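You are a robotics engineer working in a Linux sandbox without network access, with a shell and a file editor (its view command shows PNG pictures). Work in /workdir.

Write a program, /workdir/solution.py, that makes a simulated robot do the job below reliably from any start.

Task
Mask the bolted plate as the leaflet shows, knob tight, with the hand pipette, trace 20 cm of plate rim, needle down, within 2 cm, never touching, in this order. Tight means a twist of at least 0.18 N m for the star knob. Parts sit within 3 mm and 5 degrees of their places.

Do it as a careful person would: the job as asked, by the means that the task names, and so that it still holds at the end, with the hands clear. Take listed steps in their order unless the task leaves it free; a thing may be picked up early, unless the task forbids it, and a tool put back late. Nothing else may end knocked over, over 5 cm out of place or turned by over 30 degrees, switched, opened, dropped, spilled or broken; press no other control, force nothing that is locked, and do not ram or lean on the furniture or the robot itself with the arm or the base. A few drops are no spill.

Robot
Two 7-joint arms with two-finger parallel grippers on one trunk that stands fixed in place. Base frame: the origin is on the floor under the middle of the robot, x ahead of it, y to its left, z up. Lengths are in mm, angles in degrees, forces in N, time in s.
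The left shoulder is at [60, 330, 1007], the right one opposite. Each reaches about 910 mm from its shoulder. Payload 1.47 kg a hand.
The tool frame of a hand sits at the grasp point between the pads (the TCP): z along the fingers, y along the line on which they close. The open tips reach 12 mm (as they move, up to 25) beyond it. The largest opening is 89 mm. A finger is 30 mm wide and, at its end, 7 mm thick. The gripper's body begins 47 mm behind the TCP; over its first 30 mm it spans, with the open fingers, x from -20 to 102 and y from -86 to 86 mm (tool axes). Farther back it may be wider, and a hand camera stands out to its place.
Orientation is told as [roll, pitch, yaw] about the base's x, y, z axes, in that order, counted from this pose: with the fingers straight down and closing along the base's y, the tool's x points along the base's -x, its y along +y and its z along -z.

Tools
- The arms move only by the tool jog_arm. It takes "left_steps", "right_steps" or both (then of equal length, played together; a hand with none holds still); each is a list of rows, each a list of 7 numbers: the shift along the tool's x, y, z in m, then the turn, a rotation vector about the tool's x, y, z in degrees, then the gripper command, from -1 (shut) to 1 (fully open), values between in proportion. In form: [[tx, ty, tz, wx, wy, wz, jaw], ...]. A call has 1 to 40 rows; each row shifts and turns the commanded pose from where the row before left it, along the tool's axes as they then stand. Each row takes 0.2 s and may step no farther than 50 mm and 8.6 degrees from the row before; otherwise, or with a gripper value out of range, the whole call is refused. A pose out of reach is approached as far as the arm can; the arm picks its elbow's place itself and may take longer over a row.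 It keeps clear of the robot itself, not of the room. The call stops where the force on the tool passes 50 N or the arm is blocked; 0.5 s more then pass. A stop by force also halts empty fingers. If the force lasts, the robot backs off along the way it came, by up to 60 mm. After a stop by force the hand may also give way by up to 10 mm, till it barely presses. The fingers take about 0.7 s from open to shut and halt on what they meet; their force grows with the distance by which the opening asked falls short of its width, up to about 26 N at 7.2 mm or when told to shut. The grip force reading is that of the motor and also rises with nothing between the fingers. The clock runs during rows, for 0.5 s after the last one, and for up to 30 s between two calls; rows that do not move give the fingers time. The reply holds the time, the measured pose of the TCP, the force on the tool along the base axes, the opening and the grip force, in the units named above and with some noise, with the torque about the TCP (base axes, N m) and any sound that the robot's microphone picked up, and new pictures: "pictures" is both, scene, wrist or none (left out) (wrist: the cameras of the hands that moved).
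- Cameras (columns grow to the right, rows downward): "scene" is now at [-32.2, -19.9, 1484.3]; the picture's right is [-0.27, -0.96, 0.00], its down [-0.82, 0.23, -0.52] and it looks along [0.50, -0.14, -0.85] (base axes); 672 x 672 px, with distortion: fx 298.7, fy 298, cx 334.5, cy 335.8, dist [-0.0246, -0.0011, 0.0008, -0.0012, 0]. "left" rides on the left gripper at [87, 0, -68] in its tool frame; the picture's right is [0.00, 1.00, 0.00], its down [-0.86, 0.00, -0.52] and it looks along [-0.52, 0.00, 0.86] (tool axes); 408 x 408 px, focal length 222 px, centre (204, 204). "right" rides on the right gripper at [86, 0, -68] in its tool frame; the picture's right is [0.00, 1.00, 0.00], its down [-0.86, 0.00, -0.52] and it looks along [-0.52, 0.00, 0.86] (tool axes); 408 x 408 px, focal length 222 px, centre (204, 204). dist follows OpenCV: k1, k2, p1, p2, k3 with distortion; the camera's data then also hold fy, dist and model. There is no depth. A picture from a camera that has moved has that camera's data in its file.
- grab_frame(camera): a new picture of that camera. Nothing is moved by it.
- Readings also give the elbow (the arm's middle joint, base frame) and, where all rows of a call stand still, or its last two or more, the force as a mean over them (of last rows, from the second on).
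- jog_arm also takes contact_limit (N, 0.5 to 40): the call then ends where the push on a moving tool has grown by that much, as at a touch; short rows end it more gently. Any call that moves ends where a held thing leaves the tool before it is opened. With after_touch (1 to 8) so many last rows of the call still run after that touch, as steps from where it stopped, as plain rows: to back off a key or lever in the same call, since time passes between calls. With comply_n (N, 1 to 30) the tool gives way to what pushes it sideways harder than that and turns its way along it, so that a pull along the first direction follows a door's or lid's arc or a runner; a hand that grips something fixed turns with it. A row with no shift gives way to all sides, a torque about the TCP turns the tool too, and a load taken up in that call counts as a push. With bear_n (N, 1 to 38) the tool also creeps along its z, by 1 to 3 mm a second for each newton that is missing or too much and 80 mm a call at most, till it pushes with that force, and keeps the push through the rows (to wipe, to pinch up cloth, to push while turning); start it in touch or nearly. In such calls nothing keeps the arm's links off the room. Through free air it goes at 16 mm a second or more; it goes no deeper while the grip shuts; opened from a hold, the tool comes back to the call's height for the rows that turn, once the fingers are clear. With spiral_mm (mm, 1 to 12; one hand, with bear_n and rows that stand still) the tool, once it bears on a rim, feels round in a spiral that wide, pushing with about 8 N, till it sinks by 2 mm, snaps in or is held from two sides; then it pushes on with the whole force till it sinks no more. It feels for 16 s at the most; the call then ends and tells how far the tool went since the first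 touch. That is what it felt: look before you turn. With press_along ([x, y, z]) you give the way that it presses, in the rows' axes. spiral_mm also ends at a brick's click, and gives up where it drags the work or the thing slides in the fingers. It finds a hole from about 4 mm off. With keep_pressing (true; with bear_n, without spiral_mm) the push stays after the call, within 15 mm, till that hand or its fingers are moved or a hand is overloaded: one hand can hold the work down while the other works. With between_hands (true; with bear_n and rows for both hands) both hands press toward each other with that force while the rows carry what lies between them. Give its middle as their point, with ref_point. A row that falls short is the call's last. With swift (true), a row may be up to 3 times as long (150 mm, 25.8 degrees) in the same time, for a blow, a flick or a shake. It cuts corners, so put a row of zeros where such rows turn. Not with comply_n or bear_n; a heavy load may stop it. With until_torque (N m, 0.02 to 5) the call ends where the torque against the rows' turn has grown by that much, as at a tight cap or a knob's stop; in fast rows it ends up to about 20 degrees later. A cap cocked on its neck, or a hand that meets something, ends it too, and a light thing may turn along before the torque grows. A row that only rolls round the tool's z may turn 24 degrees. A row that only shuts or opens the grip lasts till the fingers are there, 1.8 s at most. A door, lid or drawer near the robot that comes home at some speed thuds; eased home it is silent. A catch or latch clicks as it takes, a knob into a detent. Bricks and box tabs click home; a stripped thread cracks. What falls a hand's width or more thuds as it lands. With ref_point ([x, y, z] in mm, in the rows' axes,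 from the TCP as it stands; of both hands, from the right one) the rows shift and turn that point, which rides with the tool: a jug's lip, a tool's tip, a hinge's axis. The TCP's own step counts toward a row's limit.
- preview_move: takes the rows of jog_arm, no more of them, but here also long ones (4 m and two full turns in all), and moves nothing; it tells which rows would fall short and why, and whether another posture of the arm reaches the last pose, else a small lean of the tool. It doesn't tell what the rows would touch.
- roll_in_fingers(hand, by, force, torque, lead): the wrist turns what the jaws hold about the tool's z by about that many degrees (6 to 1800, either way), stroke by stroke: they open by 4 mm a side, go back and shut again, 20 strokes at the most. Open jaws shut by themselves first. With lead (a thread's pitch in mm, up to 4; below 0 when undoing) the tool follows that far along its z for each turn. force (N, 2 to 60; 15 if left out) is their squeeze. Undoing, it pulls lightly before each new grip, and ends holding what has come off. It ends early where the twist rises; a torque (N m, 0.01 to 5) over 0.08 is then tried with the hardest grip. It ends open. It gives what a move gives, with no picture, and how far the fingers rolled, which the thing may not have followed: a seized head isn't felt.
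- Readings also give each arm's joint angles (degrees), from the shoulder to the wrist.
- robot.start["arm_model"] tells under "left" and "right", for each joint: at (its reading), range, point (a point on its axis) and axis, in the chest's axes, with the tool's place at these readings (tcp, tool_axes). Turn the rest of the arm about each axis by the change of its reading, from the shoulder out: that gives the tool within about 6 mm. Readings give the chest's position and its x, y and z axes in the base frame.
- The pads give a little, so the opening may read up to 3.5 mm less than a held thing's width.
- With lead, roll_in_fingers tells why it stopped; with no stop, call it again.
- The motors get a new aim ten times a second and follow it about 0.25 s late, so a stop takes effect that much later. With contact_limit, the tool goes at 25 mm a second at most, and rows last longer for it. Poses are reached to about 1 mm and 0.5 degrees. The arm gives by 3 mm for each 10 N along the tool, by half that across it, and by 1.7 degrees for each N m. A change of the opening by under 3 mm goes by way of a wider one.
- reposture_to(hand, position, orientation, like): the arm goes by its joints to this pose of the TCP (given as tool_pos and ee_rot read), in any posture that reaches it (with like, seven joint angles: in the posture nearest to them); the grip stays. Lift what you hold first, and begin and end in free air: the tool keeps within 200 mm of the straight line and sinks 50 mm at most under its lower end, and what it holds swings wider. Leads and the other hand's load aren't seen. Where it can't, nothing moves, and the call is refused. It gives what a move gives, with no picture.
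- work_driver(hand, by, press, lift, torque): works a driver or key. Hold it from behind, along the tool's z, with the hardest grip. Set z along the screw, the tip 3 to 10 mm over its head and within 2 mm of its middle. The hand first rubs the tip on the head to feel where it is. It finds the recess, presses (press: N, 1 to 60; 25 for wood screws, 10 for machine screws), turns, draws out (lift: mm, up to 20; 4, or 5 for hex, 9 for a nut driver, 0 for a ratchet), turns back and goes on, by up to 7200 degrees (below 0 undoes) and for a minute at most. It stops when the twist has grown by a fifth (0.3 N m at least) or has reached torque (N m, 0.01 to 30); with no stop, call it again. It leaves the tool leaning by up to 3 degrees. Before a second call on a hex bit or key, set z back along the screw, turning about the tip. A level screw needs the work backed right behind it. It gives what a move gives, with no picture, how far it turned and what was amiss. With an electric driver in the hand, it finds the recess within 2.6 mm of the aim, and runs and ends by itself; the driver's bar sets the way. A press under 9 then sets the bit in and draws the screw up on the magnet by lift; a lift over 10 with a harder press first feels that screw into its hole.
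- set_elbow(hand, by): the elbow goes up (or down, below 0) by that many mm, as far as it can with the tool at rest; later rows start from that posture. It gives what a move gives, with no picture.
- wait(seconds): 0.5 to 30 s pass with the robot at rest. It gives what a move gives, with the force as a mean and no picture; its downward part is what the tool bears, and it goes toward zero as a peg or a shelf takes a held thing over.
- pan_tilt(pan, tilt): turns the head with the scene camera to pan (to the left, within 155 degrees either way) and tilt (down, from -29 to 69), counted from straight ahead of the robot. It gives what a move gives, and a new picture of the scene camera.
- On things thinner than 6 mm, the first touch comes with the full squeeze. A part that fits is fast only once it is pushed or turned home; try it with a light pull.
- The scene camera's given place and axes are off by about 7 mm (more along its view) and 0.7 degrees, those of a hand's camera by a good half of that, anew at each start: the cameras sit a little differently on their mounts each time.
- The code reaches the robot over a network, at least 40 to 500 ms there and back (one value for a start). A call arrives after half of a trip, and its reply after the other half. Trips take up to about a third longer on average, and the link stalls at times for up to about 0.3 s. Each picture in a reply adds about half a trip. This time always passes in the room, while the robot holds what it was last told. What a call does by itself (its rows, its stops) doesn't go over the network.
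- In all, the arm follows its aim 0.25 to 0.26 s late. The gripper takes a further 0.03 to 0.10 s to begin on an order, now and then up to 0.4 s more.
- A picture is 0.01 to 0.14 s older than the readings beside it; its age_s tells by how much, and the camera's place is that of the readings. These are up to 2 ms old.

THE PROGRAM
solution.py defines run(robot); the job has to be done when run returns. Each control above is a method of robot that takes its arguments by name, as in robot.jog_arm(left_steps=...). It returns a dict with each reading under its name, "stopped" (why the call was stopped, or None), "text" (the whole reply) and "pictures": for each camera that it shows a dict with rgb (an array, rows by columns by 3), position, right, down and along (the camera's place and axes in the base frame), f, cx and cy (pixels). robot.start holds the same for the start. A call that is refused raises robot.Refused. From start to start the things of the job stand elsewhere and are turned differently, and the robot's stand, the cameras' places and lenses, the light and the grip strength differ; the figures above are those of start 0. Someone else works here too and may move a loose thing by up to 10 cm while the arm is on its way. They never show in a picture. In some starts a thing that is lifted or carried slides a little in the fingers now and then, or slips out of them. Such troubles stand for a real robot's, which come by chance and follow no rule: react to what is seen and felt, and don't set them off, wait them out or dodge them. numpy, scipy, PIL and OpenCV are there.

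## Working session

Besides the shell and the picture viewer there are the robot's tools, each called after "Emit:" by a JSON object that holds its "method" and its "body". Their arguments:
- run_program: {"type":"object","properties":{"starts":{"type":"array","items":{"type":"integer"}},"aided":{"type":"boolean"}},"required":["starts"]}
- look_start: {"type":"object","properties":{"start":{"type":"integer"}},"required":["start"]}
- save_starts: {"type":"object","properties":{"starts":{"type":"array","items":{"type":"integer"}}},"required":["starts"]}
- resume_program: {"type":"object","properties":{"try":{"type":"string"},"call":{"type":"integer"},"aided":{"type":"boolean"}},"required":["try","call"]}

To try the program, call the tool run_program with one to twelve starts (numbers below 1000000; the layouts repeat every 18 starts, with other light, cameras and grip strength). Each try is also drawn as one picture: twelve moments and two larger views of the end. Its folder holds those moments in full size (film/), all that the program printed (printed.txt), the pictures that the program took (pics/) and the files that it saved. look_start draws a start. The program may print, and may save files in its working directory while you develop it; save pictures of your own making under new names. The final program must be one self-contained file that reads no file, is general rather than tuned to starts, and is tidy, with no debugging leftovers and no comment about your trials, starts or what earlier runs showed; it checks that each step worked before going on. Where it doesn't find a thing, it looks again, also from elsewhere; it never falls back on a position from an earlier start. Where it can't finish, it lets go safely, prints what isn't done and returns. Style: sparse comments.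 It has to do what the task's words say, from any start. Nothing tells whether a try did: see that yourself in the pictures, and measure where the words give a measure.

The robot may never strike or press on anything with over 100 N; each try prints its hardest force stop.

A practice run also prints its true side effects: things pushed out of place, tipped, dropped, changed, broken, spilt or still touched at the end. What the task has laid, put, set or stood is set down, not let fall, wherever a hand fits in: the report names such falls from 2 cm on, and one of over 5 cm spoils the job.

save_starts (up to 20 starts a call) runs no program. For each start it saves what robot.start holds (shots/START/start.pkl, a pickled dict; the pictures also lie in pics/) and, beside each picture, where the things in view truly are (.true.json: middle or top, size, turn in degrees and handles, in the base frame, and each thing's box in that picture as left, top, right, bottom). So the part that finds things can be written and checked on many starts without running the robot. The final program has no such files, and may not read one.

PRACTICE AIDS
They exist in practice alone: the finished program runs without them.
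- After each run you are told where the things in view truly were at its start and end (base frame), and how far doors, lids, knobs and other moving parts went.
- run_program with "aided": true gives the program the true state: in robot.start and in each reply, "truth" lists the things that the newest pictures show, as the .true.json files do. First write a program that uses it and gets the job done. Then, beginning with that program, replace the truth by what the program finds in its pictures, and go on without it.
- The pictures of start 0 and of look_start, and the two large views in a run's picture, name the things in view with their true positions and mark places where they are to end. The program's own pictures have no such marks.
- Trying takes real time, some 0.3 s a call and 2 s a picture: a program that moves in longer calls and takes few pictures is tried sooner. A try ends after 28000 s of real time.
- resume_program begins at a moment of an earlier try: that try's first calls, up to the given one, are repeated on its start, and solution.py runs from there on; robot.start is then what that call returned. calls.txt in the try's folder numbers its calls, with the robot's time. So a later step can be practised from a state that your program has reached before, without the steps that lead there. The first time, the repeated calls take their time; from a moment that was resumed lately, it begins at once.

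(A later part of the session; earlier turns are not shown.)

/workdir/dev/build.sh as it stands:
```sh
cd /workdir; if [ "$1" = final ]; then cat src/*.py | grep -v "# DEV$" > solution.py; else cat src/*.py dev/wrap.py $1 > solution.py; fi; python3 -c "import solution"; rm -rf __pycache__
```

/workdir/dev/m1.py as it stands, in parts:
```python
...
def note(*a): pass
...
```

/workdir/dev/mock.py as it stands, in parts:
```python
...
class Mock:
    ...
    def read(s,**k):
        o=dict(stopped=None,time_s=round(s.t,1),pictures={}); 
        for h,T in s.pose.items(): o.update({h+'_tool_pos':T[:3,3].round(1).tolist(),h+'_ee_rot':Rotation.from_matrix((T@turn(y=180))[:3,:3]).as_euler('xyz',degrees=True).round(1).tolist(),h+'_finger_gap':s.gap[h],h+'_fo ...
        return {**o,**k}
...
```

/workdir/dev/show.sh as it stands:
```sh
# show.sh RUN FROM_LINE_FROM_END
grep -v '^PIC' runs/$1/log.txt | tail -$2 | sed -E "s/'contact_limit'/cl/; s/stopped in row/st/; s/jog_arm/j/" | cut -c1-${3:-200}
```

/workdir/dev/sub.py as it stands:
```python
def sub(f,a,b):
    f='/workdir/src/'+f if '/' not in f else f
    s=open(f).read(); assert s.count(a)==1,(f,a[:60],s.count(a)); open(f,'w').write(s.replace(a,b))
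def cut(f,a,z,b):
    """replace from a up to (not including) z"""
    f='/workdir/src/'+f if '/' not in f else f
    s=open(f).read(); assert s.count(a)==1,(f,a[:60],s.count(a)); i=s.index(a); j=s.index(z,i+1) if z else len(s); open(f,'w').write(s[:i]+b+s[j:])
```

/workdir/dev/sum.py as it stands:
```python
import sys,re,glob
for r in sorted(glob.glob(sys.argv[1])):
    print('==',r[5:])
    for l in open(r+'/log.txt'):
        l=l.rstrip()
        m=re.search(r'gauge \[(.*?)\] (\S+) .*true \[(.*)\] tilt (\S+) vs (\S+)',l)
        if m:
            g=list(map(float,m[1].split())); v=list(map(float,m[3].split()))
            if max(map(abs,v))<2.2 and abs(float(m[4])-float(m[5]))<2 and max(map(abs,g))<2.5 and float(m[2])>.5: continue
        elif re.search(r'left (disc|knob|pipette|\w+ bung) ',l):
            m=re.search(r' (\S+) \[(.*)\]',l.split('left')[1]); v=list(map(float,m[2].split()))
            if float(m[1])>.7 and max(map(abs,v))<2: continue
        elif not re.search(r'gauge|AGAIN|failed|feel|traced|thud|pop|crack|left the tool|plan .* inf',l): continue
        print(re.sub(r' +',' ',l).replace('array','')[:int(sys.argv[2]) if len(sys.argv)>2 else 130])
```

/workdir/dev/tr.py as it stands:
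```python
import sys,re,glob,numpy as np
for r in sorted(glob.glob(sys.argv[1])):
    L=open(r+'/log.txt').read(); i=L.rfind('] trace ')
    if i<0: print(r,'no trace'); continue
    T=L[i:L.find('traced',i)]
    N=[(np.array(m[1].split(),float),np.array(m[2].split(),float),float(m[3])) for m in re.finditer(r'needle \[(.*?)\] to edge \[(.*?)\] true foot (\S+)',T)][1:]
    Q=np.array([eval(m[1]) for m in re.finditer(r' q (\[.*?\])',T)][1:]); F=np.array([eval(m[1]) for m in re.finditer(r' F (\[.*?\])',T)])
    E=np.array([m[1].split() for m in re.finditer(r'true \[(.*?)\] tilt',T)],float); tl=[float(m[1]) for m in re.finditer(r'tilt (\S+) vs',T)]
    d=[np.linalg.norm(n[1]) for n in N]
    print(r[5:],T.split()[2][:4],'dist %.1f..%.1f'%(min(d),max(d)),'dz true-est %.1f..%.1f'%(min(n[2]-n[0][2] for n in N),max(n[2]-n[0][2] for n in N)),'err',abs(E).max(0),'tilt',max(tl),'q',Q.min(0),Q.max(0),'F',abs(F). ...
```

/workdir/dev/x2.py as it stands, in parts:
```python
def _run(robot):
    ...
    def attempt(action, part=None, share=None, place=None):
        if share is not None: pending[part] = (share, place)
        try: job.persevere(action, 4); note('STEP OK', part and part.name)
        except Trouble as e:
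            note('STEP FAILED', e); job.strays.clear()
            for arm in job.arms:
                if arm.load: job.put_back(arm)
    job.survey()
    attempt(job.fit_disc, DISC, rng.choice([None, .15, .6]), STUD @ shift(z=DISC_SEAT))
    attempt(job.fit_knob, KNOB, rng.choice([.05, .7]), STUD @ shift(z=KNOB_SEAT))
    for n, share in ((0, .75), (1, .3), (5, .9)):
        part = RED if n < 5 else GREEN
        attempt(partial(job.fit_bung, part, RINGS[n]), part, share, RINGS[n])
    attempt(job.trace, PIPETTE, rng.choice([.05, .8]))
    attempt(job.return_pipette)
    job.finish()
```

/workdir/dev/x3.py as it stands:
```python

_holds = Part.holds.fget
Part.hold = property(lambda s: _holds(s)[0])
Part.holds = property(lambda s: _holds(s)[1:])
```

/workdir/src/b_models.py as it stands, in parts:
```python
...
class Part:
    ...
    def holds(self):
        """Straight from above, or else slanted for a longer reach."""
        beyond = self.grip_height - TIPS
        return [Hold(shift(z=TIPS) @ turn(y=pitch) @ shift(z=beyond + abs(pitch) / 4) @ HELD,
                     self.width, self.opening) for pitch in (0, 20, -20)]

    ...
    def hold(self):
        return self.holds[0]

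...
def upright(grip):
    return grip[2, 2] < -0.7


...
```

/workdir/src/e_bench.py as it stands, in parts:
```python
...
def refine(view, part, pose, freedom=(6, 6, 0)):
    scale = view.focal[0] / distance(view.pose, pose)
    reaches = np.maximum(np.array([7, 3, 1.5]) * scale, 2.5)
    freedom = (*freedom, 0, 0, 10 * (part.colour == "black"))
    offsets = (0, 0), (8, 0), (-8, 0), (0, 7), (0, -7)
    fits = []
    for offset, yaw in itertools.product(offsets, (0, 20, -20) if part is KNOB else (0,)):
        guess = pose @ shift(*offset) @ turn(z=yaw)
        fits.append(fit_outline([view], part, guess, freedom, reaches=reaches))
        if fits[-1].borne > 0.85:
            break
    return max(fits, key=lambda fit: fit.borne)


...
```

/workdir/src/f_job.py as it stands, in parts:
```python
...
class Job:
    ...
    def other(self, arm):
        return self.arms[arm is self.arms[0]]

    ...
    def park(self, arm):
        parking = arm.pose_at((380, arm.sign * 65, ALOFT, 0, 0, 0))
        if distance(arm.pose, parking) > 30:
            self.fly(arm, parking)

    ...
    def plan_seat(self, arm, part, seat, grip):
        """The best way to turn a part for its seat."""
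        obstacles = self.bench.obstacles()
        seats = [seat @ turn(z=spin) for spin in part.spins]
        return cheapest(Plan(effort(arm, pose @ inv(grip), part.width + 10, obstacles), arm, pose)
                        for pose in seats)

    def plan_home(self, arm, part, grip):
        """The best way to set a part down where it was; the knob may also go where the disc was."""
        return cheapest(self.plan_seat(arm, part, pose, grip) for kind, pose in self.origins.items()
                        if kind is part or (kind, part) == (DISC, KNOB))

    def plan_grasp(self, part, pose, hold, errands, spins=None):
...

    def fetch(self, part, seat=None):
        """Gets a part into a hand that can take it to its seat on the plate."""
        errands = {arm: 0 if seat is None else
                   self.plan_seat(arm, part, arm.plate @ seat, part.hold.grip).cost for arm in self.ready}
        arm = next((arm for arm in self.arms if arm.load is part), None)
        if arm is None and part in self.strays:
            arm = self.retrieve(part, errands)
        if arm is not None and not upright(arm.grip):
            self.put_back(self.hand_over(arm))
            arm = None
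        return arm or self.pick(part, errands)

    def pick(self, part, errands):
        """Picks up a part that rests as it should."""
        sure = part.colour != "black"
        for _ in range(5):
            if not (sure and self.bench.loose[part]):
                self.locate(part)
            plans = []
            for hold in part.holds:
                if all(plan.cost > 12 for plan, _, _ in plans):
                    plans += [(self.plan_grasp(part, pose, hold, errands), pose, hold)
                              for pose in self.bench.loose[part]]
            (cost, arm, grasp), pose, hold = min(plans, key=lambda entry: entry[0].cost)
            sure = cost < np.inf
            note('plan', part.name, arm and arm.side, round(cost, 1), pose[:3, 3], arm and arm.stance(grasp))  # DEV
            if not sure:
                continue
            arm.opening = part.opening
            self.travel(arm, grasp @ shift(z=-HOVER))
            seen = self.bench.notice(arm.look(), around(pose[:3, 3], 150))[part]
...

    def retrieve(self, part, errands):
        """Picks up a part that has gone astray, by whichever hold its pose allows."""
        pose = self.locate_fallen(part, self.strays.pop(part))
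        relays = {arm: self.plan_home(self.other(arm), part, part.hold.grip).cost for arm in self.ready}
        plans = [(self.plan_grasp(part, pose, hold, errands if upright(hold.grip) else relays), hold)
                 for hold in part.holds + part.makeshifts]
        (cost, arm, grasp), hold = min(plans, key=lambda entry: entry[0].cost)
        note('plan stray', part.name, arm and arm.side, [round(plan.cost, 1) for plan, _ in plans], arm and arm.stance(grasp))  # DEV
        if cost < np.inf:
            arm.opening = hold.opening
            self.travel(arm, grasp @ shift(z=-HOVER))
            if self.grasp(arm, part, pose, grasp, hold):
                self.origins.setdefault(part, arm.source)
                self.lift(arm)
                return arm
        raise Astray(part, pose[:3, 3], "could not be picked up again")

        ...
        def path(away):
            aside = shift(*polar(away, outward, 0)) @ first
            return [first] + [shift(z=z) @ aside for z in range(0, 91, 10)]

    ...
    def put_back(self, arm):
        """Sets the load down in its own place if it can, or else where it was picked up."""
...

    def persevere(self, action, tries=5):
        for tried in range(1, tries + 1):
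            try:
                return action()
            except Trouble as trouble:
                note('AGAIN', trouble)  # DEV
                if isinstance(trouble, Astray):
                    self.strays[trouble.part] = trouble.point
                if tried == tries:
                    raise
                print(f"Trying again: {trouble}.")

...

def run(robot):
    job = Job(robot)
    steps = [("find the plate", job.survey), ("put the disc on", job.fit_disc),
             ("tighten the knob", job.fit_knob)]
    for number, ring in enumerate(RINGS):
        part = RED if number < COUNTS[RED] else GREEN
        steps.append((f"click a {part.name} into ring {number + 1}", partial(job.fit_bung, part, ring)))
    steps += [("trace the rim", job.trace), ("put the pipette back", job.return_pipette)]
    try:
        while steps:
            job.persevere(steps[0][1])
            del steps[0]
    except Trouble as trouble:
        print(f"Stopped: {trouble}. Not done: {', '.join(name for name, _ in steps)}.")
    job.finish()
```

```bash
cd /workdir && python3 - <<'E'
import sys; sys.path.insert(0,'dev')
from sub import *
cut('f_job.py','    def fetch(self','        arm = next((arm for arm in self.arms','''    def errands(self, part, hold, place):
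        """What it costs each hand to get a part from this hold to its place on the plate."""
        if not upright(hold.grip):
            return {arm: self.plan_home(self.other(arm), part, part.hold.grip).cost
                    for arm in self.ready}
        return {arm: 0 if place is None else self.plan_seat(arm, part, arm.plate @ place, hold.grip).cost
                for arm in self.ready}

    def fetch(self, part, place=None):
        """Gets a part into a hand that can take it to its place on the plate."""
''')
sub('f_job.py','arm = self.retrieve(part, errands)','arm = self.retrieve(part, place)')
sub('f_job.py','return arm or self.pick(part, errands)','return arm or self.pick(part, place)')
sub('f_job.py','def pick(self, part, errands):','def pick(self, part, place):')
sub('f_job.py','def retrieve(self, part, errands):','def retrieve(self, part, place):')
sub('f_job.py','''in plans):
                    plans +=''','''in plans):
                    errands = self.errands(part, hold, place)
                    plans +=''')
cut('f_job.py','        relays = {arm','                 for hold in part.holds + part','''        plans = [(self.plan_grasp(part, pose, hold, self.errands(part, hold, place)), hold)
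''')
sub('f_job.py','[round(plan.cost, 1) for plan, _ in plans]','np.array([plan.cost for plan, _ in plans])')
E
export OMP_NUM_THREADS=1 OPENBLAS_NUM_THREADS=1
printf '%s\n' "3 50,50,0" "5 200,0,0" | xargs -P2 -L1 bash -c 'STAND=$1 python3 dev/mock.py $0 2>&1 | cut -c1-200';  for d in /tmp/mock[35]_*,*; do echo $d $(grep -E '^\[.*(plan|trace )' $d/log.txt | awk '{ if ($2=="trace") printf "T%.1f ", $3; else {for(i=1;i<=NF;i++) if($i=="left"||$i=="right"||$i=="None") printf "%s%s ", substr($i,1,1), $(i+1)} }'); done; bash dev/build.sh dev/x3.py
```

```text
cpu 118 sim 461.4 pics 72
3 50,50,0 lowest clearance 15.7
cpu 119 sim 436.8 pics 69
5 200,0,0 lowest clearance 13.7
/tmp/mock3_50,50,0 l5.2 r0.4 l10.1 l5.1 l9.1 l4.0 l11.6 l3.4 l5.2 l3.5 l4.4 r10.1 T2.3
/tmp/mock5_200,0,0 l6.4 r0.0 r2.2 r2.1 r4.4 r4.8 r10.6 r3.7 r8.0 r10.5 r3.7 r4.7 T2.3
```

Emit:
{"method": "run_program", "body": {"starts": [57,40], "aided": true}}

```text
start 57: the program ran to its end; ended at 865 s after 300 calls; force stops 0; side effects: none; picture: runs/017_start57/film.png
truly, at the start (base frame, mm): masking disc middle [702.0, 202.0, 751.0], turned -93.0 degrees; star knob middle [471.0, -553.0, 752.0], turned -120.0 degrees; masking bung middle [423.0, 269.0, 762.0], turned -98.0 degrees; masking bung middle [416.0, 222.0, 762.0], turned -98.0 degrees; masking bung middle [409.0, 174.0, 762.0], turned -98.0 degrees; masking bung middle [470.0, 262.0, 762.0], turned -98.0 degrees; masking bung middle [463.0, 215.0, 762.0], turned -98.0 degrees; masking bung middle [457.0, 167.0, 762.0], turned -98.0 degrees; masking bung middle [518.0, 256.0, 762.0], turned -98.0 degrees; masking bung middle [511.0, 208.0, 762.0], turned -98.0 degrees; masking bung middle [504.0, 161.0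, 762.0], turned -98.0 degrees; hand pipette middle [658.0, -402.0, 757.0], turned -78.0 degrees; bolted seat plate middle [563.0, -100.0, 791.0], turned -90.0 degrees; plug rack middle [463.0, 215.0, 748.0], turned -98.0 degrees
truly, at the end (base frame, mm): masking disc middle [566.0, -100.0, 784.0], turned -105.0 degrees; star knob middle [565.0, -100.0, 807.0], turned -177.0 degrees; masking bung middle [640.0, -4.0, 790.0], turned -23.0 degrees; masking bung middle [665.0, -48.0, 790.0], turned 70.0 degrees; masking bung middle [674.0, -100.0, 790.0], turned 97.0 degrees; masking bung middle [640.0, -196.0, 790.0], turned 110.0 degrees; masking bung middle [665.0, -152.0, 790.0], turned 83.0 degrees; masking bung middle [577.0, -281.0, 812.0], turned 79.0 degrees; masking bung middle [691.0, -197.0, 810.0], turned -78.0 degrees; masking bung middle [577.0, 81.0, 812.0], turned -67.0 degrees; masking bung middle [691.0, -3.0, 810.0], turned -102.0 degrees; hand pipette middle [658.0, -402.0, 757.0], turned -78.0 degrees; bolted seat plate middle [563.0, -100.0, 791.0], turned -90.0 degrees
cpu 190 sim 865.1 pics 79

start 40: the program ran to its end; ended at 904 s after 302 calls; force stops 0; side effects: none; picture: runs/017_start40/film.png
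truly, at the start (base frame, mm): masking disc middle [615.0, 48.0, 751.0], turned -74.0 degrees; star knob middle [330.0, -646.0, 752.0], turned -99.0 degrees; masking bung middle [329.0, 76.0, 762.0], turned -102.0 degrees; masking bung middle [319.0, 29.0, 762.0], turned -102.0 degrees; masking bung middle [309.0, -18.0, 762.0], turned -102.0 degrees; masking bung middle [376.0, 66.0, 762.0], turned -102.0 degrees; masking bung middle [366.0, 19.0, 762.0], turned -102.0 degrees; masking bung middle [356.0, -28.0, 762.0], turned -102.0 degrees; masking bung middle [423.0, 55.0, 762.0], turned -102.0 degrees; masking bung middle [413.0, 9.0, 762.0], turned -102.0 degrees; masking bung middle [402.0, -38.0, 762.0], turned -102.0 degrees; hand pipette middle [555.0, -652.0, 757.0], turned -72.0 degrees; bolted seat plate middle [462.0, -300.0, 791.0], turned -90.0 degrees; plug rack middle [366.0, 19.0, 748.0], turned -102.0 degrees
truly, at the end (base frame, mm): masking disc middle [466.0, -300.0, 784.0], turned 30.0 degrees; star knob middle [465.0, -300.0, 807.0], turned -58.0 degrees; masking bung middle [574.0, -300.0, 790.0], turned -163.0 degrees; masking bung middle [565.0, -248.0, 790.0], turned -179.0 degrees; masking bung middle [565.0, -352.0, 790.0], turned -176.0 degrees; masking bung middle [540.0, -396.0, 790.0], turned -104.0 degrees; masking bung middle [540.0, -204.0, 790.0], turned -179.0 degrees; masking bung middle [477.0, -119.0, 812.0], turned -136.0 degrees; masking bung middle [427.0, 60.0, 762.0], turned -119.0 degrees; masking bung middle [591.0, -203.0, 810.0], turned -82.0 degrees; masking bung middle [591.0, -397.0, 810.0], turned 123.0 degrees; hand pipette middle [555.0, -652.0, 757.0], turned -72.0 degrees; bolted seat plate middle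 [462.0, -300.0, 791.0], turned -90.0 degrees
Trying again: a bung did not click.
Trying again: a bung did not click.
Trying again: a bung did not click.
Trying again: a bung did not click.
Stopped: a bung did not click. Not done: click a green bung into ring 9, trace the rim, put the pipette back.
cpu 170 sim 903.5 pics 72
```

```bash
cd /workdir && awk '/PIC 62 /,0' runs/017_start40/log.txt | grep -v ^PIC | sed -E "s/'contact_limit'/cl/; s/stopped in row/st/; s/jog_arm/j/; s/ +/ /g" | cut -c1-175 | head -50;  python3 dev/sum.py 'runs/017_*' 120 | grep -v gauge; python3 dev/tr.py 'runs/017_*'; grep -E '^\[.* plan ' runs/017_start57/log.txt | cut -c1-110
```

```text
[63] gauge [ 0.4 -1.2 -0.4] 0.55 gap 16.4 true [ 3.2 -0.2 1.4] tilt 23 vs 23.2
j r 7 {cl: 10} t 763.9 [481.1, -134.4, 858.7] [-17.7, -3.8, -146.1] F [-1.1, 0.2, 0.0] gap 16.4 q [13, 13, 5, 119, 18, 58, -26] 
j r 2 {cl: 10} t 765.1 [481.7, -131.4, 854.4] [-17.5, -4.2, -146.7] F [0.0, 0.3, -1.0] gap 16.4 q [13, 14, 5, 119, 17, 57, -25] 
j r 1 {cl: 10} t 766.1 [481.7, -130.7, 851.9] [-17.3, -3.5, -146.2] F [-0.3, 0.3, -0.6] gap 16.4 q [13, 14, 6, 120, 18, 56, -25] 
[63] lined [0.1 0.1]
j r 12 {cl: 9} t 768.6 [481.8, -128.4, 846.3] [-17.5, -4.3, -146.2] F [-0.7, -0.7, 0.8] gap 16.4 q [14, 15, 6, 119, 17, 56, -25] st 8 (right hand): the force on the tool chang
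[63] press 9 [-0.7 0.3 8.3] [] [-1. -0. -0.7]
j r 3 {'bear_n': 10, 'spiral_mm': 4} t 771.4 [480.3, -126.6, 838.1] [-17.8, -3.4, -146.3] F [-0.5, 0.0, 0.0] gap 16.4 q [13, 15, 6, 120, 18, 54, -26] snap st 3 (right hand): i
[63] feel [-2.8 0.3 0. ] ['snap']
j r 1 t 772.5 [480.2, -126.6, 838.0] [-17.8, -3.5, -146.3] F [0.6, 0.5, 0.3] gap 26.4 q [13, 15, 6, 120, 18, 54, -26] 
j r 5 t 774.3 [492.7, -139.2, 890.4] [-17.8, -3.4, -146.3] F [0.2, -0.7, 0.3] gap 26.4 q [12, 12, 5, 115, 17, 62, -25] 
[64] left green bung 0.88 [ 0.1 -0.2 1.3]
[64] plan green bung right 3.7 [427.8 57.6 755.2] [540.1 45.9 788.3 0. 20. -45.9]
j r 8 t 779.3 [454.7, 56.6, 840.4] [0.2, -19.9, 179.9] F [-0.2, -0.7, 0.0] gap 32.5 q [34, 36, 7, 87, 9, 73, 37] 
[65] seen green bung [427. 59.8 761.2] err [-1. -0.2 -0.8] 2.0
j r 2 t 783.0 [450.5, 60.9, 830.4] [-0.2, -20.2, -179.9] F [0.3, -0.8, 0.3] gap 32.5 q [34, 36, 8, 88, 9, 71, 37] 
j r 10 {cl: 6} t 785.8 [435.2, 60.3, 788.3] [0.2, -19.9, 180.0] F [0.4, 0.0, -0.7] gap 32.5 q [35, 38, 8, 93, 9, 64, 37] 
[66] close green bung [426.1 59.6 761.2] err [-1.9 -0.4 -0.8] 63.0 -0.9 0.6 0.3
j r 1 t 788.1 [435.0, 59.3, 788.2] [0.1, -19.9, 179.9] F [0.8, 0.3, 0.1] gap 16.4 q [35, 38, 8, 94, 9, 64, 36] 
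j r 9 t 790.9 [437.5, 90.0, 842.1] [0.2, -19.9, 180.0] F [0.6, -0.2, 0.4] gap 16.4 q [37, 38, 8, 85, 9, 73, 40] 
j r 20 t 796.8 [479.2, -457.5, 882.0] [17.5, -4.1, 146.5] F [-1.5, 1.0, 0.1] gap 16.4 q [7, 8, -18, 122, -14, 62, 30] 
[67] gauge [ 1. 0.8 -6.2] 0.86 gap 16.4 true [2. 0.1 1.9] tilt 23 vs 23.3
j r 7 {cl: 10} t 801.0 [484.3, -468.5, 856.3] [17.6, -9.9, 144.2] F [0.7, 0.1, 0.5] gap 16.4 q [4, 16, -18, 116, -8, 65, 25] 
j r 2 {cl: 10} t 802.1 [483.4, -470.8, 853.7] [17.6, -9.9, 144.3] F [-0.9, 0.2, -0.3] gap 16.4 q [4, 16, -18, 116, -8, 65, 25] 
j r 1 {cl: 10} t 803.1 [484.5, -472.9, 851.0] [18.0, -9.7, 144.6] F [1.2, -0.3, 0.0] gap 16.4 q [4, 17, -18, 116, -9, 64, 25] 
[67] lined [ 0.9 -0.8]
j r 2 {cl: 10} t 804.3 [483.7, -468.5, 857.0] [17.6, -9.9, 144.6] F [1.8, -0.5, 0.5] gap 16.4 q [4, 16, -18, 116, -9, 65, 25] 
j r 2 {cl: 10} t 805.5 [482.8, -470.7, 853.1] [17.6, -9.9, 144.6] F [0.0, -0.6, -0.2] gap 16.4 q [4, 16, -18, 116, -9, 64, 25] 
j r 1 {cl: 10} t 806.5 [485.3, -472.3, 849.5] [17.9, -9.8, 144.2] F [-0.4, -0.5, 0.7] gap 16.4 q [4, 17, -18, 115, -9, 64, 25] 
[67] lined [0.9 0.6]
j r 3 {cl: 10} t 807.9 [482.5, -468.8, 857.5] [17.9, -9.8, 144.2] F [0.2, -0.1, 0.6] gap 16.4 q [4, 16, -18, 116, -9, 65, 26] 
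j r 2 {cl: 10} t 809.1 [484.3, -470.9, 853.3] [17.4, -10.0, 144.8] F [-0.5, 0.0, 0.8] gap 16.4 q [4, 16, -18, 116, -9, 64, 25] 
j r 1 {cl: 10} t 810.1 [484.8, -472.6, 850.8] [18.0, -9.8, 144.2] F [-0.2, -0.1, 0.3] gap 16.4 q [4, 17, -18, 116, -9, 64, 25] 
[67] lined [ 0.9 -0.4]
j r 12 {cl: 9} t 813.5 [484.6, -476.7, 838.8] [17.9, -9.9, 144.2] F [-1.0, 0.4, 0.4] gap 16.4 q [4, 18, -18, 116, -8, 63, 25] st 12 (right hand): the force on the tool changed
[67] press 9 [-0.6 -0.1 1.7] [] [-1.1 0.3 -0.1]
j r 7 {cl: 16} t 815.5 [484.7, -476.8, 838.7] [17.5, -10.3, 144.6] F [-1.3, 0.1, 0.8] gap 16.4 q [3, 18, -18, 116, -8, 63, 24] st 6 (right hand): the force on the tool changed
[67] press 16 [-0.7 0.1 1.6] [] [-1.2 0.8 -0.4]
j r 5 t 817.3 [501.9, -468.9, 889.5] [17.5, -9.8, 144.6] F [-0.5, -0.3, -0.2] gap 16.4 q [4, 16, -17, 109, -8, 71, 24] 
[67] AGAIN a bung did not click
j r 3 t 819.1 [481.8, -458.8, 882.1] [17.5, -9.8, 144.6] F [-0.3, 0.8, -0.6] gap 16.4 q [5, 13, -17, 115, -9, 69, 26] 
[68] gauge [ 0.6 1.3 -1.7] 0.9 gap 16.4 true [1.1 0.6 1.1] tilt 20 vs 23.3
j r 7 {cl: 10} t 822.0 [483.4, -469.5, 858.1] [18.0, -10.1, 144.5] F [0.5, 0.4, -0.3] gap 16.4 q [4, 16, -18, 115, -9, 66, 25] 
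j r 2 {cl: 10} t 823.1 [483.7, -470.9, 853.1] [18.0, -9.7, 144.1] F [-0.2, 1.0, 0.9] gap 16.4 q [4, 16, -18, 116, -9, 65, 26] 
j r 1 {cl: 10} t 824.1 [484.4, -472.1, 850.5] [17.5, -9.8, 144.6] F [-0.7, -1.3, 0.5] gap 16.4 q [4, 17, -18, 116, -9, 64, 25] 
[68] lined [0.3 0.2]
j r 12 {cl: 9} t 827.5 [484.6, -476.1, 838.5] [17.6, -9.9, 144.6] F [-0.2, 0.1, 0.6] gap 16.4 q [3, 18, -18, 116, -8, 62, 25] st 12 (right hand): the force on the tool changed
[68] press 9 [-0.9 0.6 1.6] [] [-0.3 0.2 -0.5]
j r 7 {cl: 16} t 829.6 [484.9, -476.2, 838.4] [17.7, -10.1, 144.5] F [-1.0, 0.1, 1.2] gap 16.4 q [3, 18, -18, 116, -8, 63, 25] st 6 (right hand): the force on the tool changed
[68] press 16 [-0.7 0.7 1.5] [] [-1.1 0.8 -0.8]
== 017_start40
[14] feel [-0.4 0.6 1.9] []
[15] left disc 0.99 [ 0. -0.1 2.1]
[23] feel [-3.4 0.5 -1.4] ['snap']
[27] feel [-2.4 0.3 0.7] ['snap']
[28] left red bung 0.85 [-7.9 0.3 -3.7]
[34] feel [-2.5 0.6 -0.4] ['snap']
[35] left red bung 0.86 [-7.8 0.1 -3.7]
[41] feel [-2.7 0.2 0.9] ['snap']
[42] left red bung 0.82 [-7.9 -0. -2.8]
[48] feel [-1.8 0.3 0.7] ['snap']
[49] left red bung 0.88 [-7.8 -0.3 -5. ]
[59] feel [-5.4 0.4 -3.4] ['snap']
[63] feel [-2.8 0.3 0. ] ['snap']
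[67] AGAIN a bung did not click
[68] AGAIN a bung did not click
[69] AGAIN a bung did not click
[70] AGAIN a bung did not click
[71] AGAIN a bung did not click
== 017_start57
[14] feel [ 2. -0.2 -0.7] []
[23] feel [-3.5 -0.3 -2.3] ['snap']
[24] left red bung 0.86 [-7.8 -0.1 -4.2]
[31] left red bung 0.86 [-7.9 0.1 -3.1]
[37] feel [-1.9 0.2 1.2] ['snap']
[38] left red bung 0.84 [-7.8 0.2 -3.1]
[48] feel [2.4 0. 1.1] ['snap']
[65] feel [-4.8 -0.1 -0.1] ['snap']
[77] traced 12.621332358380705
runs/017_start40 no trace
017_start57 2.11 dist 8.6..11.8 dz true-est -0.6..0.1 err [0.7 0.6 3.8] tilt 1.0 q [ -12   29    0   73  112   92 -164] [   1   58    3  127  140   95 -130] F 3.7
[11] plan disc left 5.4 [702.8 199.5 739.5] [647.6 -11.4 773.1  -5.2 -19.3  -3.6]
[16] plan knob right 2.9 [ 471.4 -553.7  739.5] [476.4 -28.6 776.1   9.9  17.4  -1. ]
[20] plan red bung right 6.8 [410.7 172.1 755.5] [611.7  55.8 788.6 -10.  -17.3  94.2]
[27] plan red bung right 7.6 [416.9 221.3 755.5] [654.1  57.8 788.6  -5.2 -19.3 107.2]
[34] plan red bung right 9.4 [466.3 214.  755.5] [675.8  53.9 788.6  -5.2 -19.3 111.1]
[41] plan red bung left 9.3 [421.7 269.  755.5] [374.9  -9.7 788.6   5.2  19.3  -5.3]
[45] plan red bung left 10.9 [467.7 263.6 755.5] [421.2  -9.4 788.6   5.2  19.3  -5.6]
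[49] plan green bung left 5.7 [516.5 255.1 755.5] [470.   -8.9 788.6  -5.2  19.3  23.9]
[50] plan green bung left 7.5 [504.1 161.1 755.5] [474.3 -19.9 788.6 -19.3   5.2  94.9]
[54] plan green bung left 7.6 [517.6 254.3 755.5] [471.3  -9.  788.6  -5.2  19.3  24. ]
[58] plan green bung left 5.9 [511.2 208.  755.5] [473.2 -14.4 788.6 -10.   17.3  44.4]
[62] plan green bung right 9.1 [456.9 167.1 755.5] [634.8  52.1 788.6 -10.  -17.3  97.9]
[67] plan pipette right 1.9 [ 705.7 -392.   756.5] [640.7  -5.7 772.1   4.2 -19.6  17.7]
```

```bash
cd /workdir && python3 - <<'E'
import sys; sys.path.insert(0,'dev')
from sub import *
sub('e_bench.py','''    offsets = (0, 0), (8, 0), (-8, 0), (0, 7), (0, -7)
''','''    offsets = [(0, 0), (8, 0), (-8, 0), (0, 7), (0, -7)] if freedom[0] > 1 else [(0, 0)]
''')
sub('f_job.py','plan.cost > 12 for plan','plan.cost > 20 for plan')
sub('b_models.py','beyond + abs(pitch) / 4','beyond + 0.3 * abs(pitch)')
cut('f_job.py','    def persevere(','def run(robot)','''    def empty_hands(self):
        for arm in self.arms:
            if arm.load:
                self.put_back(arm)

    def persevere(self, action, tries=6):
        for tried in range(1, tries + 1):
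            try:
                if tried == 4:
                    self.empty_hands()
                return action()
            except Trouble as trouble:
                note('AGAIN', trouble)  # DEV
                if isinstance(trouble, Astray):
                    self.strays[trouble.part] = trouble.point
                if tried == tries:
                    raise
                print(f"Trying again: {trouble}.")

    def finish(self):
        with suppress(Trouble):
            self.empty_hands()
        for arm in self.arms:
            with suppress(Trouble):
                self.park(arm)


''')
s=open('dev/x2.py').read()
s=s.replace("rng.choice([None, .15, .6])","rng.choice([.02, .4, .8])").replace("rng.choice([.05, .7])","rng.choice([.02, .15, .5, .8])").replace("((0, .75), (1, .3), (5, .9))","((0, .05), (5, .6))").replace("rng.choice([.05, .8])","rng.choice([.02, .5, .9])")
open('dev/x2.py','w').write(s)
E
bash dev/build.sh dev/x2.py
```

```text
(no output)
```

Emit:
{"method": "run_program", "body": {"starts": [23,41,42,43,44], "aided": true}}

```text
start 23: the program ran to its end; ended at 1858 s after 606 calls; force stops 0; side effects: none; picture: runs/018_start23/film.png
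truly, at the start (base frame, mm): masking disc middle [571.0, 217.0, 751.0], turned -57.0 degrees; star knob middle [350.0, -603.0, 752.0], turned -98.0 degrees; masking bung middle [245.0, 201.0, 762.0], turned -88.0 degrees; masking bung middle [247.0, 153.0, 762.0], turned -88.0 degrees; masking bung middle [249.0, 105.0, 762.0], turned -88.0 degrees; masking bung middle [293.0, 203.0, 762.0], turned -88.0 degrees; masking bung middle [295.0, 155.0, 762.0], turned -88.0 degrees; masking bung middle [297.0, 107.0, 762.0], turned -88.0 degrees; masking bung middle [341.0, 205.0, 762.0], turned -88.0 degrees; masking bung middle [343.0, 157.0, 762.0], turned -88.0 degrees; masking bung middle [345.0, 109.0, 762.0], turned -88.0 degrees; hand pipette middle [348.0, -462.0, 757.0], turned -73.0 degrees; bolted seat plate middle [413.0, -150.0, 791.0], turned -90.0 degrees; plug rack middle [295.0, 155.0, 748.0], turned -88.0 degrees; leaflet middle [746.0, -168.0, 873.0], turned -93.0 degrees
truly, at the end (base frame, mm): masking disc middle [415.0, -150.0, 784.0], turned -68.0 degrees; star knob middle [415.0, -150.0, 807.0], turned -57.0 degrees; masking bung middle [524.0, -150.0, 790.0], turned -85.0 degrees; masking bung middle [248.0, 153.0, 762.0], turned -88.0 degrees; masking bung middle [249.0, 105.0, 762.0], turned -88.0 degrees; masking bung middle [294.0, 202.0, 762.0], turned -88.0 degrees; masking bung middle [296.0, 154.0, 762.0], turned -88.0 degrees; masking bung middle [297.0, 106.0, 762.0], turned -88.0 degrees; masking bung middle [541.0, -53.0, 810.0], turned -83.0 degrees; masking bung middle [344.0, 156.0, 762.0], turned -88.0 degrees; masking bung middle [345.0, 108.0, 762.0], turned -88.0 degrees; hand pipette middle [335.0, -387.0, 757.0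], turned 73.0 degrees; bolted seat plate middle [413.0, -150.0, 791.0], turned -90.0 degrees
Trying again: the disc slipped out of the fingers.
Trying again: the knob slipped out of the fingers.
Trying again: the red bung slipped out of the fingers.
Trying again: the green bung slipped out of the fingers.
Trying again: the pipette slipped out of the fingers.
Trying again: the pipette was not found again.
Trying again: the pipette could not be picked up.
Trying again: the pipette could not be picked up.
Trying again: the pipette was not found again.
Trying again: the pipette could not be picked up.
cpu 526 sim 1857.9 pics 222

start 41: the program ran to its end; ended at 1279 s after 355 calls; force stops 0; side effects: none; picture: runs/018_start41/film.png
truly, at the start (base frame, mm): masking disc middle [571.0, 217.0, 751.0], turned -57.0 degrees; star knob middle [351.0, -603.0, 752.0], turned -98.0 degrees; masking bung middle [245.0, 201.0, 762.0], turned -88.0 degrees; masking bung middle [247.0, 153.0, 762.0], turned -88.0 degrees; masking bung middle [249.0, 105.0, 762.0], turned -88.0 degrees; masking bung middle [293.0, 203.0, 762.0], turned -88.0 degrees; masking bung middle [295.0, 155.0, 762.0], turned -88.0 degrees; masking bung middle [297.0, 107.0, 762.0], turned -88.0 degrees; masking bung middle [341.0, 205.0, 762.0], turned -88.0 degrees; masking bung middle [343.0, 157.0, 762.0], turned -88.0 degrees; masking bung middle [345.0, 109.0, 762.0], turned -88.0 degrees; hand pipette middle [348.0, -462.0, 757.0], turned -73.0 degrees; bolted seat plate middle [413.0, -150.0, 791.0], turned -90.0 degrees; plug rack middle [295.0, 155.0, 748.0], turned -88.0 degrees
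truly, at the end (base frame, mm): masking disc middle [416.0, -150.0, 784.0], turned -139.0 degrees; star knob middle [415.0, -150.0, 807.0], turned 2.0 degrees; masking bung middle [246.0, 201.0, 762.0], turned -88.0 degrees; masking bung middle [524.0, -150.0, 790.0], turned -131.0 degrees; masking bung middle [249.0, 105.0, 762.0], turned -88.0 degrees; masking bung middle [294.0, 203.0, 762.0], turned -88.0 degrees; masking bung middle [295.0, 155.0, 762.0], turned -88.0 degrees; masking bung middle [297.0, 107.0, 762.0], turned -88.0 degrees; masking bung middle [340.0, 207.0, 766.0], turned 179.0 degrees; masking bung middle [541.0, -53.0, 810.0], turned 43.0 degrees; masking bung middle [345.0, 108.0, 762.0], turned -88.0 degrees; hand pipette middle [488.0, -514.0, 757.0], turned 37.0 degrees; bolted seat plate middle [413.0, -150.0, 791.0], turned -90.0 degrees
Trying again: the disc slipped out of the fingers.
Trying again: the knob slipped out of the fingers.
Trying again: the red bung slipped out of the fingers.
Trying again: the green bung slipped out of the fingers.
Trying again: the pipette could not be picked up.
Trying again: the pipette slipped out of the fingers.
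Trying again: the pipette is not back in its place.
cpu 423 sim 1279.2 pics 109

start 42: the program ran to its end; ended at 1270 s after 285 calls; force stops 0; side effects: none; picture: runs/018_start42/film.png
truly, at the start (base frame, mm): masking disc middle [489.0, 162.0, 751.0], turned -102.0 degrees; star knob middle [245.0, -436.0, 752.0], turned -70.0 degrees; masking bung middle [251.0, 233.0, 762.0], turned -88.0 degrees; masking bung middle [253.0, 185.0, 762.0], turned -88.0 degrees; masking bung middle [254.0, 137.0, 762.0], turned -88.0 degrees; masking bung middle [299.0, 235.0, 762.0], turned -88.0 degrees; masking bung middle [300.0, 187.0, 762.0], turned -88.0 degrees; masking bung middle [302.0, 139.0, 762.0], turned -88.0 degrees; masking bung middle [347.0, 237.0, 762.0], turned -88.0 degrees; masking bung middle [348.0, 189.0, 762.0], turned -88.0 degrees; masking bung middle [350.0, 141.0, 762.0], turned -88.0 degrees; hand pipette middle [469.0, -443.0, 757.0], turned -114.0 degrees; bolted seat plate middle [413.0, -150.0, 791.0], turned -90.0 degrees; leaflet middle [725.0, -33.0, 873.0], turned -100.0 degrees; plug rack middle [300.0, 187.0, 748.0], turned -88.0 degrees
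truly, at the end (base frame, mm): masking disc middle [415.0, -150.0, 784.0], turned -144.0 degrees; star knob middle [415.0, -150.0, 807.0], turned -148.0 degrees; masking bung middle [524.0, -150.0, 790.0], turned -65.0 degrees; masking bung middle [253.0, 185.0, 762.0], turned -88.0 degrees; masking bung middle [255.0, 137.0, 762.0], turned -88.0 degrees; masking bung middle [299.0, 235.0, 762.0], turned -88.0 degrees; masking bung middle [301.0, 187.0, 762.0], turned -88.0 degrees; masking bung middle [302.0, 139.0, 762.0], turned -88.0 degrees; masking bung middle [421.0, -108.0, 789.0], turned -108.0 degrees; masking bung middle [349.0, 189.0, 762.0], turned -88.0 degrees; masking bung middle [350.0, 141.0, 762.0], turned -88.0 degrees; hand pipette middle [469.0, -441.0, 757.0], turned -115.0 degrees; bolted seat plate middle [413.0, -150.0, 791.0], turned -90.0 degrees
Trying again: the disc slipped out of the fingers.
Trying again: the knob slipped out of the fingers.
Trying again: the knob could not be picked up again.
Trying again: the red bung slipped out of the fingers.
Trying again: the green bung slipped out of the fingers.
Trying again: the green bung could not be picked up again.
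Trying again: the green bung could not be picked up again.
Trying again: the pipette slipped out of the fingers.
cpu 513 sim 1269.5 pics 92

start 43: the program ran to its end; ended at 1031 s after 296 calls; force stops 0; side effects: none; picture: runs/018_start43/film.png
truly, at the start (base frame, mm): masking disc middle [493.0, 226.0, 751.0], turned -77.0 degrees; star knob middle [416.0, -575.0, 752.0], turned -106.0 degrees; masking bung middle [251.0, 247.0, 762.0], turned -84.0 degrees; masking bung middle [256.0, 199.0, 762.0], turned -84.0 degrees; masking bung middle [261.0, 152.0, 762.0], turned -84.0 degrees; masking bung middle [299.0, 252.0, 762.0], turned -84.0 degrees; masking bung middle [304.0, 204.0, 762.0], turned -84.0 degrees; masking bung middle [308.0, 156.0, 762.0], turned -84.0 degrees; masking bung middle [347.0, 257.0, 762.0], turned -84.0 degrees; masking bung middle [351.0, 209.0, 762.0], turned -84.0 degrees; masking bung middle [356.0, 161.0, 762.0], turned -84.0 degrees; hand pipette middle [459.0, -509.0, 757.0], turned -85.0 degrees; bolted seat plate middle [413.0, -150.0, 791.0], turned -90.0 degrees; plug rack middle [304.0, 204.0, 748.0], turned -84.0 degrees; leaflet middle [735.0, 4.0, 873.0], turned -84.0 degrees
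truly, at the end (base frame, mm): masking disc middle [415.0, -150.0, 784.0], turned -102.0 degrees; star knob middle [380.0, -395.0, 751.0], turned -129.0 degrees; masking bung middle [524.0, -150.0, 790.0], turned -65.0 degrees; masking bung middle [256.0, 199.0, 762.0], turned -84.0 degrees; masking bung middle [261.0, 152.0, 762.0], turned -84.0 degrees; masking bung middle [299.0, 252.0, 762.0], turned -84.0 degrees; masking bung middle [304.0, 204.0, 762.0], turned -84.0 degrees; masking bung middle [541.0, -53.0, 810.0], turned -72.0 degrees; masking bung middle [347.0, 257.0, 762.0], turned -84.0 degrees; masking bung middle [351.0, 209.0, 762.0], turned -84.0 degrees; masking bung middle [356.0, 161.0, 762.0], turned -84.0 degrees; hand pipette middle [459.0, -509.0, 757.0], turned -84.0 degrees; bolted seat plate middle [413.0, -150.0, 791.0], turned -90.0 degrees
Trying again: the disc slipped out of the fingers.
Trying again: the knob slipped out of the fingers.
Trying again: the knob slipped out of the fingers.
Trying again: the right hand fell short: stopped in row 1 (right hand): the held thing left the tool; the commanded pose is now the measured one.
Trying again: the red bung slipped out of the fingers.
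Trying again: the green bung slipped out of the fingers.
Trying again: the pipette slipped out of the fingers.
cpu 481 sim 1031.0 pics 89

start 44: the program ran to its end; ended at 1638 s after 448 calls; force stops 0; side effects: none; picture: runs/018_start44/film.png
truly, at the start (base frame, mm): masking disc middle [538.0, 194.0, 751.0], turned -92.0 degrees; star knob middle [279.0, -440.0, 752.0], turned -89.0 degrees; masking bung middle [257.0, 253.0, 762.0], turned -96.0 degrees; masking bung middle [253.0, 206.0, 762.0], turned -96.0 degrees; masking bung middle [248.0, 158.0, 762.0], turned -96.0 degrees; masking bung middle [305.0, 249.0, 762.0], turned -96.0 degrees; masking bung middle [300.0, 201.0, 762.0], turned -96.0 degrees; masking bung middle [296.0, 153.0, 762.0], turned -96.0 degrees; masking bung middle [353.0, 244.0, 762.0], turned -96.0 degrees; masking bung middle [348.0, 196.0, 762.0], turned -96.0 degrees; masking bung middle [343.0, 148.0, 762.0], turned -96.0 degrees; hand pipette middle [473.0, -489.0, 757.0], turned -91.0 degrees; bolted seat plate middle [413.0, -150.0, 791.0], turned -90.0 degrees; plug rack middle [300.0, 201.0, 748.0], turned -96.0 degrees
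truly, at the end (base frame, mm): masking disc middle [416.0, -150.0, 784.0], turned -99.0 degrees; star knob middle [415.0, -150.0, 807.0], turned -57.0 degrees; masking bung middle [257.0, 253.0, 762.0], turned -96.0 degrees; masking bung middle [253.0, 205.0, 762.0], turned -96.0 degrees; masking bung middle [248.0, 158.0, 762.0], turned -96.0 degrees; masking bung middle [305.0, 248.0, 762.0], turned -96.0 degrees; masking bung middle [524.0, -150.0, 790.0], turned -116.0 degrees; masking bung middle [541.0, -53.0, 810.0], turned -91.0 degrees; masking bung middle [353.0, 244.0, 762.0], turned -96.0 degrees; masking bung middle [348.0, 196.0, 762.0], turned -96.0 degrees; masking bung middle [343.0, 148.0, 762.0], turned -96.0 degrees; hand pipette middle [473.0, -490.0, 757.0], turned 179.0 degrees; bolted seat plate middle [413.0, -150.0, 791.0], turned -90.0 degrees
Trying again: the disc slipped out of the fingers.
Trying again: the knob slipped out of the fingers.
Trying again: the knob was not found again.
Trying again: the knob was not found.
Trying again: the red bung slipped out of the fingers.
Trying again: the green bung slipped out of the fingers.
Trying again: the pipette slipped out of the fingers.
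cpu 606 sim 1638.1 pics 146
```

```bash
cd /workdir; f(){ echo == $1; grep -E '^\[' runs/018_start$1/log.txt | awk "/$2/,/$3/" | grep -E 'DROP|fallen|plan|handover|AGAIN|STEP|failed|close|put|gauge|left pip' | sed -E 's/ +/ /g; s/( inf){3,}/ inf../g' | cut -c1-140; }; f 41 'STEP OK green' 'xxxx' | grep -v gauge; f 42 'DROP knob' 'STEP OK knob'; f 42 'DROP green' 'STEP'; f 43 'DROP knob' 'STEP'; f 44 'DROP knob' 'STEP OK knob'; f 23 'DROP pip' STEP | grep -v False | head -12
```

```text
== 41
[63] STEP OK green bung
[64] plan pipette right 4.7 [ 394.1 -447.9 756.1] [356.9 -20. 772.7 14.4 4.3 36.6]
[68] plan pipette right 4.7 [ 395.2 -447.9 756.1] [357.9 -20. 772.7 14.4 4.3 36.8]
[72] plan pipette right 4.7 [ 395. -448.1 756.1] [357.7 -20. 772.7 14.4 4.3 36.7]
[75] plan pipette right 4.7 [ 394.4 -447.7 756.1] [357. -20. 772.7 14.4 4.3 36.5]
[78] plan pipette right 4.7 [ 394.9 -447.8 756.1] [357.5 -20. 772.7 14.4 4.3 36.5]
[79] AGAIN the pipette could not be picked up
[85] fallen pipette [ 394.9 -447.8 739.1] [ 394.9 -447.7 756.5 0.5 1.6 100. ]
[85] plan stray pipette right [ 5. 11.7 4.3] [349.5 -20.4 773.6 12.2 -16.7 35.8]
[86] close pipette [ 348.7 -461.8 757. ] err [ 0.7 0.2 -0. ] 74.7 -0.4 -0.3 0.8
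[86] DROP pipette 0.5 [ 465.6 -366.8 880.9]
[86] AGAIN the pipette slipped out of the fingers
[92] fallen pipette [ 465.4 -366.9 820.5] [ 525.2 -482.1 756.4 0.5 2.2 100. ]
[92] plan stray pipette right [0.2 2.2 1.9] [489.3 -18.1 768.4 -1.2 0.3 55. ]
[93] close pipette [ 486.9 -511.3 757.2] err [ 0.9 -0.3 0.2] 66.3 0.6 -0.7 0.0
[101] STEP OK pipette
[102] put [ 0.4 -0.6 0.5]
[103] left pipette 0.08 [ 5.4 -5.3 0. ]
[104] AGAIN the pipette is not back in its place
[105] plan pipette right 0.2 [ 527.9 -482.6 756.1] [492.1 -18.1 768.1 0. 0. 54.6]
[107] close pipette [ 488.7 -511.9 756.1] err [ 0.7 0.1 -0.9] 62.2 0.7 0.7 -0.3
[108] put [-0.7 -0.7 3.6]
[109] left pipette 0.74 [-1.1 -1.6 -0. ]
[109] STEP OK None
== 42
[26] DROP knob 0.8 [ 410.5 -228. 880. ]
[26] AGAIN the knob slipped out of the fingers
[32] fallen knob [ 410.5 -228. 769.7] [ 405.7 -221.8 776.1 -8.9 -71.1 69.8]
[32] plan stray knob left [inf inf..] [669.6 -59.2 799.1 45.4 -5.7 52.1]
[32] AGAIN the knob could not be picked up again
[38] fallen knob [ 405.7 -221.8 769.6] [ 404.8 -221.1 777.2 -10.4 -70.6 70.1]
[38] plan stray knob right [inf 5.8 inf..] [352. 14.5 809.3 25. -6.7 74.5]
[39] close knob [ 404.7 -230.8 783.8] err [-0.3 0.2 -0.2] 58.7 -3.0 0.4 0.5
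[40] gauge [ 1.8 -2.1 -9.7] 0.5 gap 38.3 true [ 0.4 0.4 -0. ] tilt 5 vs 0.3
[41] STEP OK knob
== 42
[54] DROP green bung 0.6 [450.8 63.7 879.4]
[54] AGAIN the green bung slipped out of the fingers
[60] fallen green bung [450.8 63.7 817.8] [ 425.7 -108.3 789.9 -96.3 13. -23.6]
[60] plan stray green bung None [inf inf..] None
[60] AGAIN the green bung could not be picked up again
[66] fallen green bung [ 425.7 -108.3 769.7] [ 425.6 -108.2 790.1 -96.3 12.9 -23.6]
[66] plan stray green bung None [inf inf..] None
[66] AGAIN the green bung could not be picked up again
[72] fallen green bung [ 425.6 -108.2 769.7] [ 425.7 -108.3 790.2 -96.3 12.9 -23.8]
[72] plan stray green bung None [inf inf..] None
[72] AGAIN the green bung could not be picked up again
[72] STEP FAILED the green bung could not be picked up again
== 43
[25] DROP knob 0.15 [ 451.3 -513.9 847.8]
[25] AGAIN the knob slipped out of the fingers
[31] fallen knob [ 451.7 -514. 739.5] [ 336.3 -441.3 754. 57.6 81.2 9. ]
[31] plan stray knob right [ inf.. 15.5 13.6 12.5 10.9 8.6 7.1] [309.5 -24.2 775.7 22.1 23.2 80.3]
[32] close knob [ 342.1 -432.6 755.6] err [-0.9 -0.6 -1.4] 59.6 -0.8 -1.2 6.6
[32] AGAIN the knob slipped out of the fingers
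[32] AGAIN the right hand fell short: stopped in row 1 (right hand): the held thing left the tool; the commanded pose is now the measured on
[34] plan knob right 3.7 [ 390. -400. 739.5] [338.7 -13.4 777. 20. -0.9 -79.1]
[37] plan knob right 3.9 [ 389.6 -400. 739.5] [337.2 -13.4 777. 19.7 -3.6 -86.9]
[40] plan knob right 4.0 [ 387.5 -399.5 739.5] [334.6 -13.4 777. 19.5 -4.6 -90. ]
[43] plan knob right 4.1 [ 387.4 -399.7 739.5] [334.5 -13.4 777. 19.4 -4.8 -90.3]
[46] plan knob right 3.9 [ 390. -399.4 739.5] [337.6 -13.3 777. 19.7 -3.3 -86.3]
[47] AGAIN the knob could not be picked up
[47] STEP FAILED the knob could not be picked up
== 44
[25] DROP knob 0.02 [ 285. -434. 841.7]
[25] AGAIN the knob slipped out of the fingers
[28] fallen knob [ 285. -434.1 739.4] False
[35] fallen knob [ 443.2 -446.9 761.7] False
[38] fallen knob [ 443.3 -149.5 769.4] False
[41] fallen knob [ 277.1 -482.6 739.4] False
[44] fallen knob [ 505.1 -497.5 739.4] False
[47] fallen knob [ 666.9 -405. 739.4] False
[50] fallen knob [279.8 184.9 739.4] False
[53] fallen knob [668.9 104.1 739.4] False
[59] fallen knob [507.9 198. 739.4] False
[59] AGAIN the knob was not found again
[66] AGAIN the knob was not found
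[69] fallen knob [ 413.3 -149.4 769.5] False
[73] fallen knob [ 446. -474.1 780.8] False
[76] fallen knob [ 443.3 -149.5 769.4] False
[79] fallen knob [507.9 198. 739.4] False
[82] fallen knob [668.9 104.1 739.4] False
[85] fallen knob [ 666.9 -405. 739.4] False
[88] fallen knob [279.8 184.9 739.4] False
[94] fallen knob [ 277.1 -482.6 739.4] [ 219.5 -418.9 753.2 -74.5 65.1 14.4]
[94] plan stray knob right [ inf.. 9.3 inf 6.6 inf 15.5 inf] [198.1 -33.7 776.3 34.3 -0.5 -6. ]
[95] close knob [ 210.8 -411.2 754.9] err [-0.2 0.8 -2.1] 60.7 -0.1 0.1 12.0
[96] gauge [ 2.3 0.9 -6.5] 0.79 gap 14.0 true [-2.3 -0.5 0.2] tilt 50 vs 45.1
[96] handover 2.2 240 [ 534.2 38.2 1000. 70. 0. -98.2] [ 488.6 -34.9 1023.7 -26.3 -30.7 7.9]
[99] gauge [ 0.4 -5.4 -1. ] 0.41 gap 35.0 true [ 2.7 -1.9 -0. ] tilt 15 vs 0.6
[99] put [ 0.2 0. -2.4]
[100] plan knob left 0.0 [540.1 187.4 739.4] [500.8 -16.5 772.4 0. 0. -3.7]
[102] close knob [540.4 187.6 750.9] err [ 0.4 -0.4 -1.1] 92.5 -0.2 -0.9 -2.3
[103] gauge [ 0.1 -0.3 -0.8] 0.93 gap 33.3 true [0. 0.1 0.2] tilt 1 vs 0.1
[104] STEP OK knob
== 23
[65] DROP pipette 0.02 [ 403.9 -451.5 842.4]
[65] AGAIN the pipette slipped out of the fingers
[93] AGAIN the pipette was not found again
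[95] plan pipette left inf [ 382.8 -380.2 756.5] [780.3 -65.6 768.5 0. 0. 74. ]
[99] plan pipette left inf [ 382.7 -379.7 756.5] [779.8 -65.6 768.5 0. 0. 74. ]
[103] plan pipette left inf [ 382.5 -379.8 756.5] [779.9 -65.6 768.5 0. 0. 74.1]
[107] plan pipette left inf [ 382.8 -379.9 756.5] [780. -65.6 768.5 0. 0. 74.2]
[111] plan pipette left inf [ 382.7 -379.9 756.5] [779.9 -65.6 768.5 0. 0. 74.2]
[111] AGAIN the pipette could not be picked up
[136] AGAIN the pipette was not found again
[136] STEP FAILED the pipette was not found again
```

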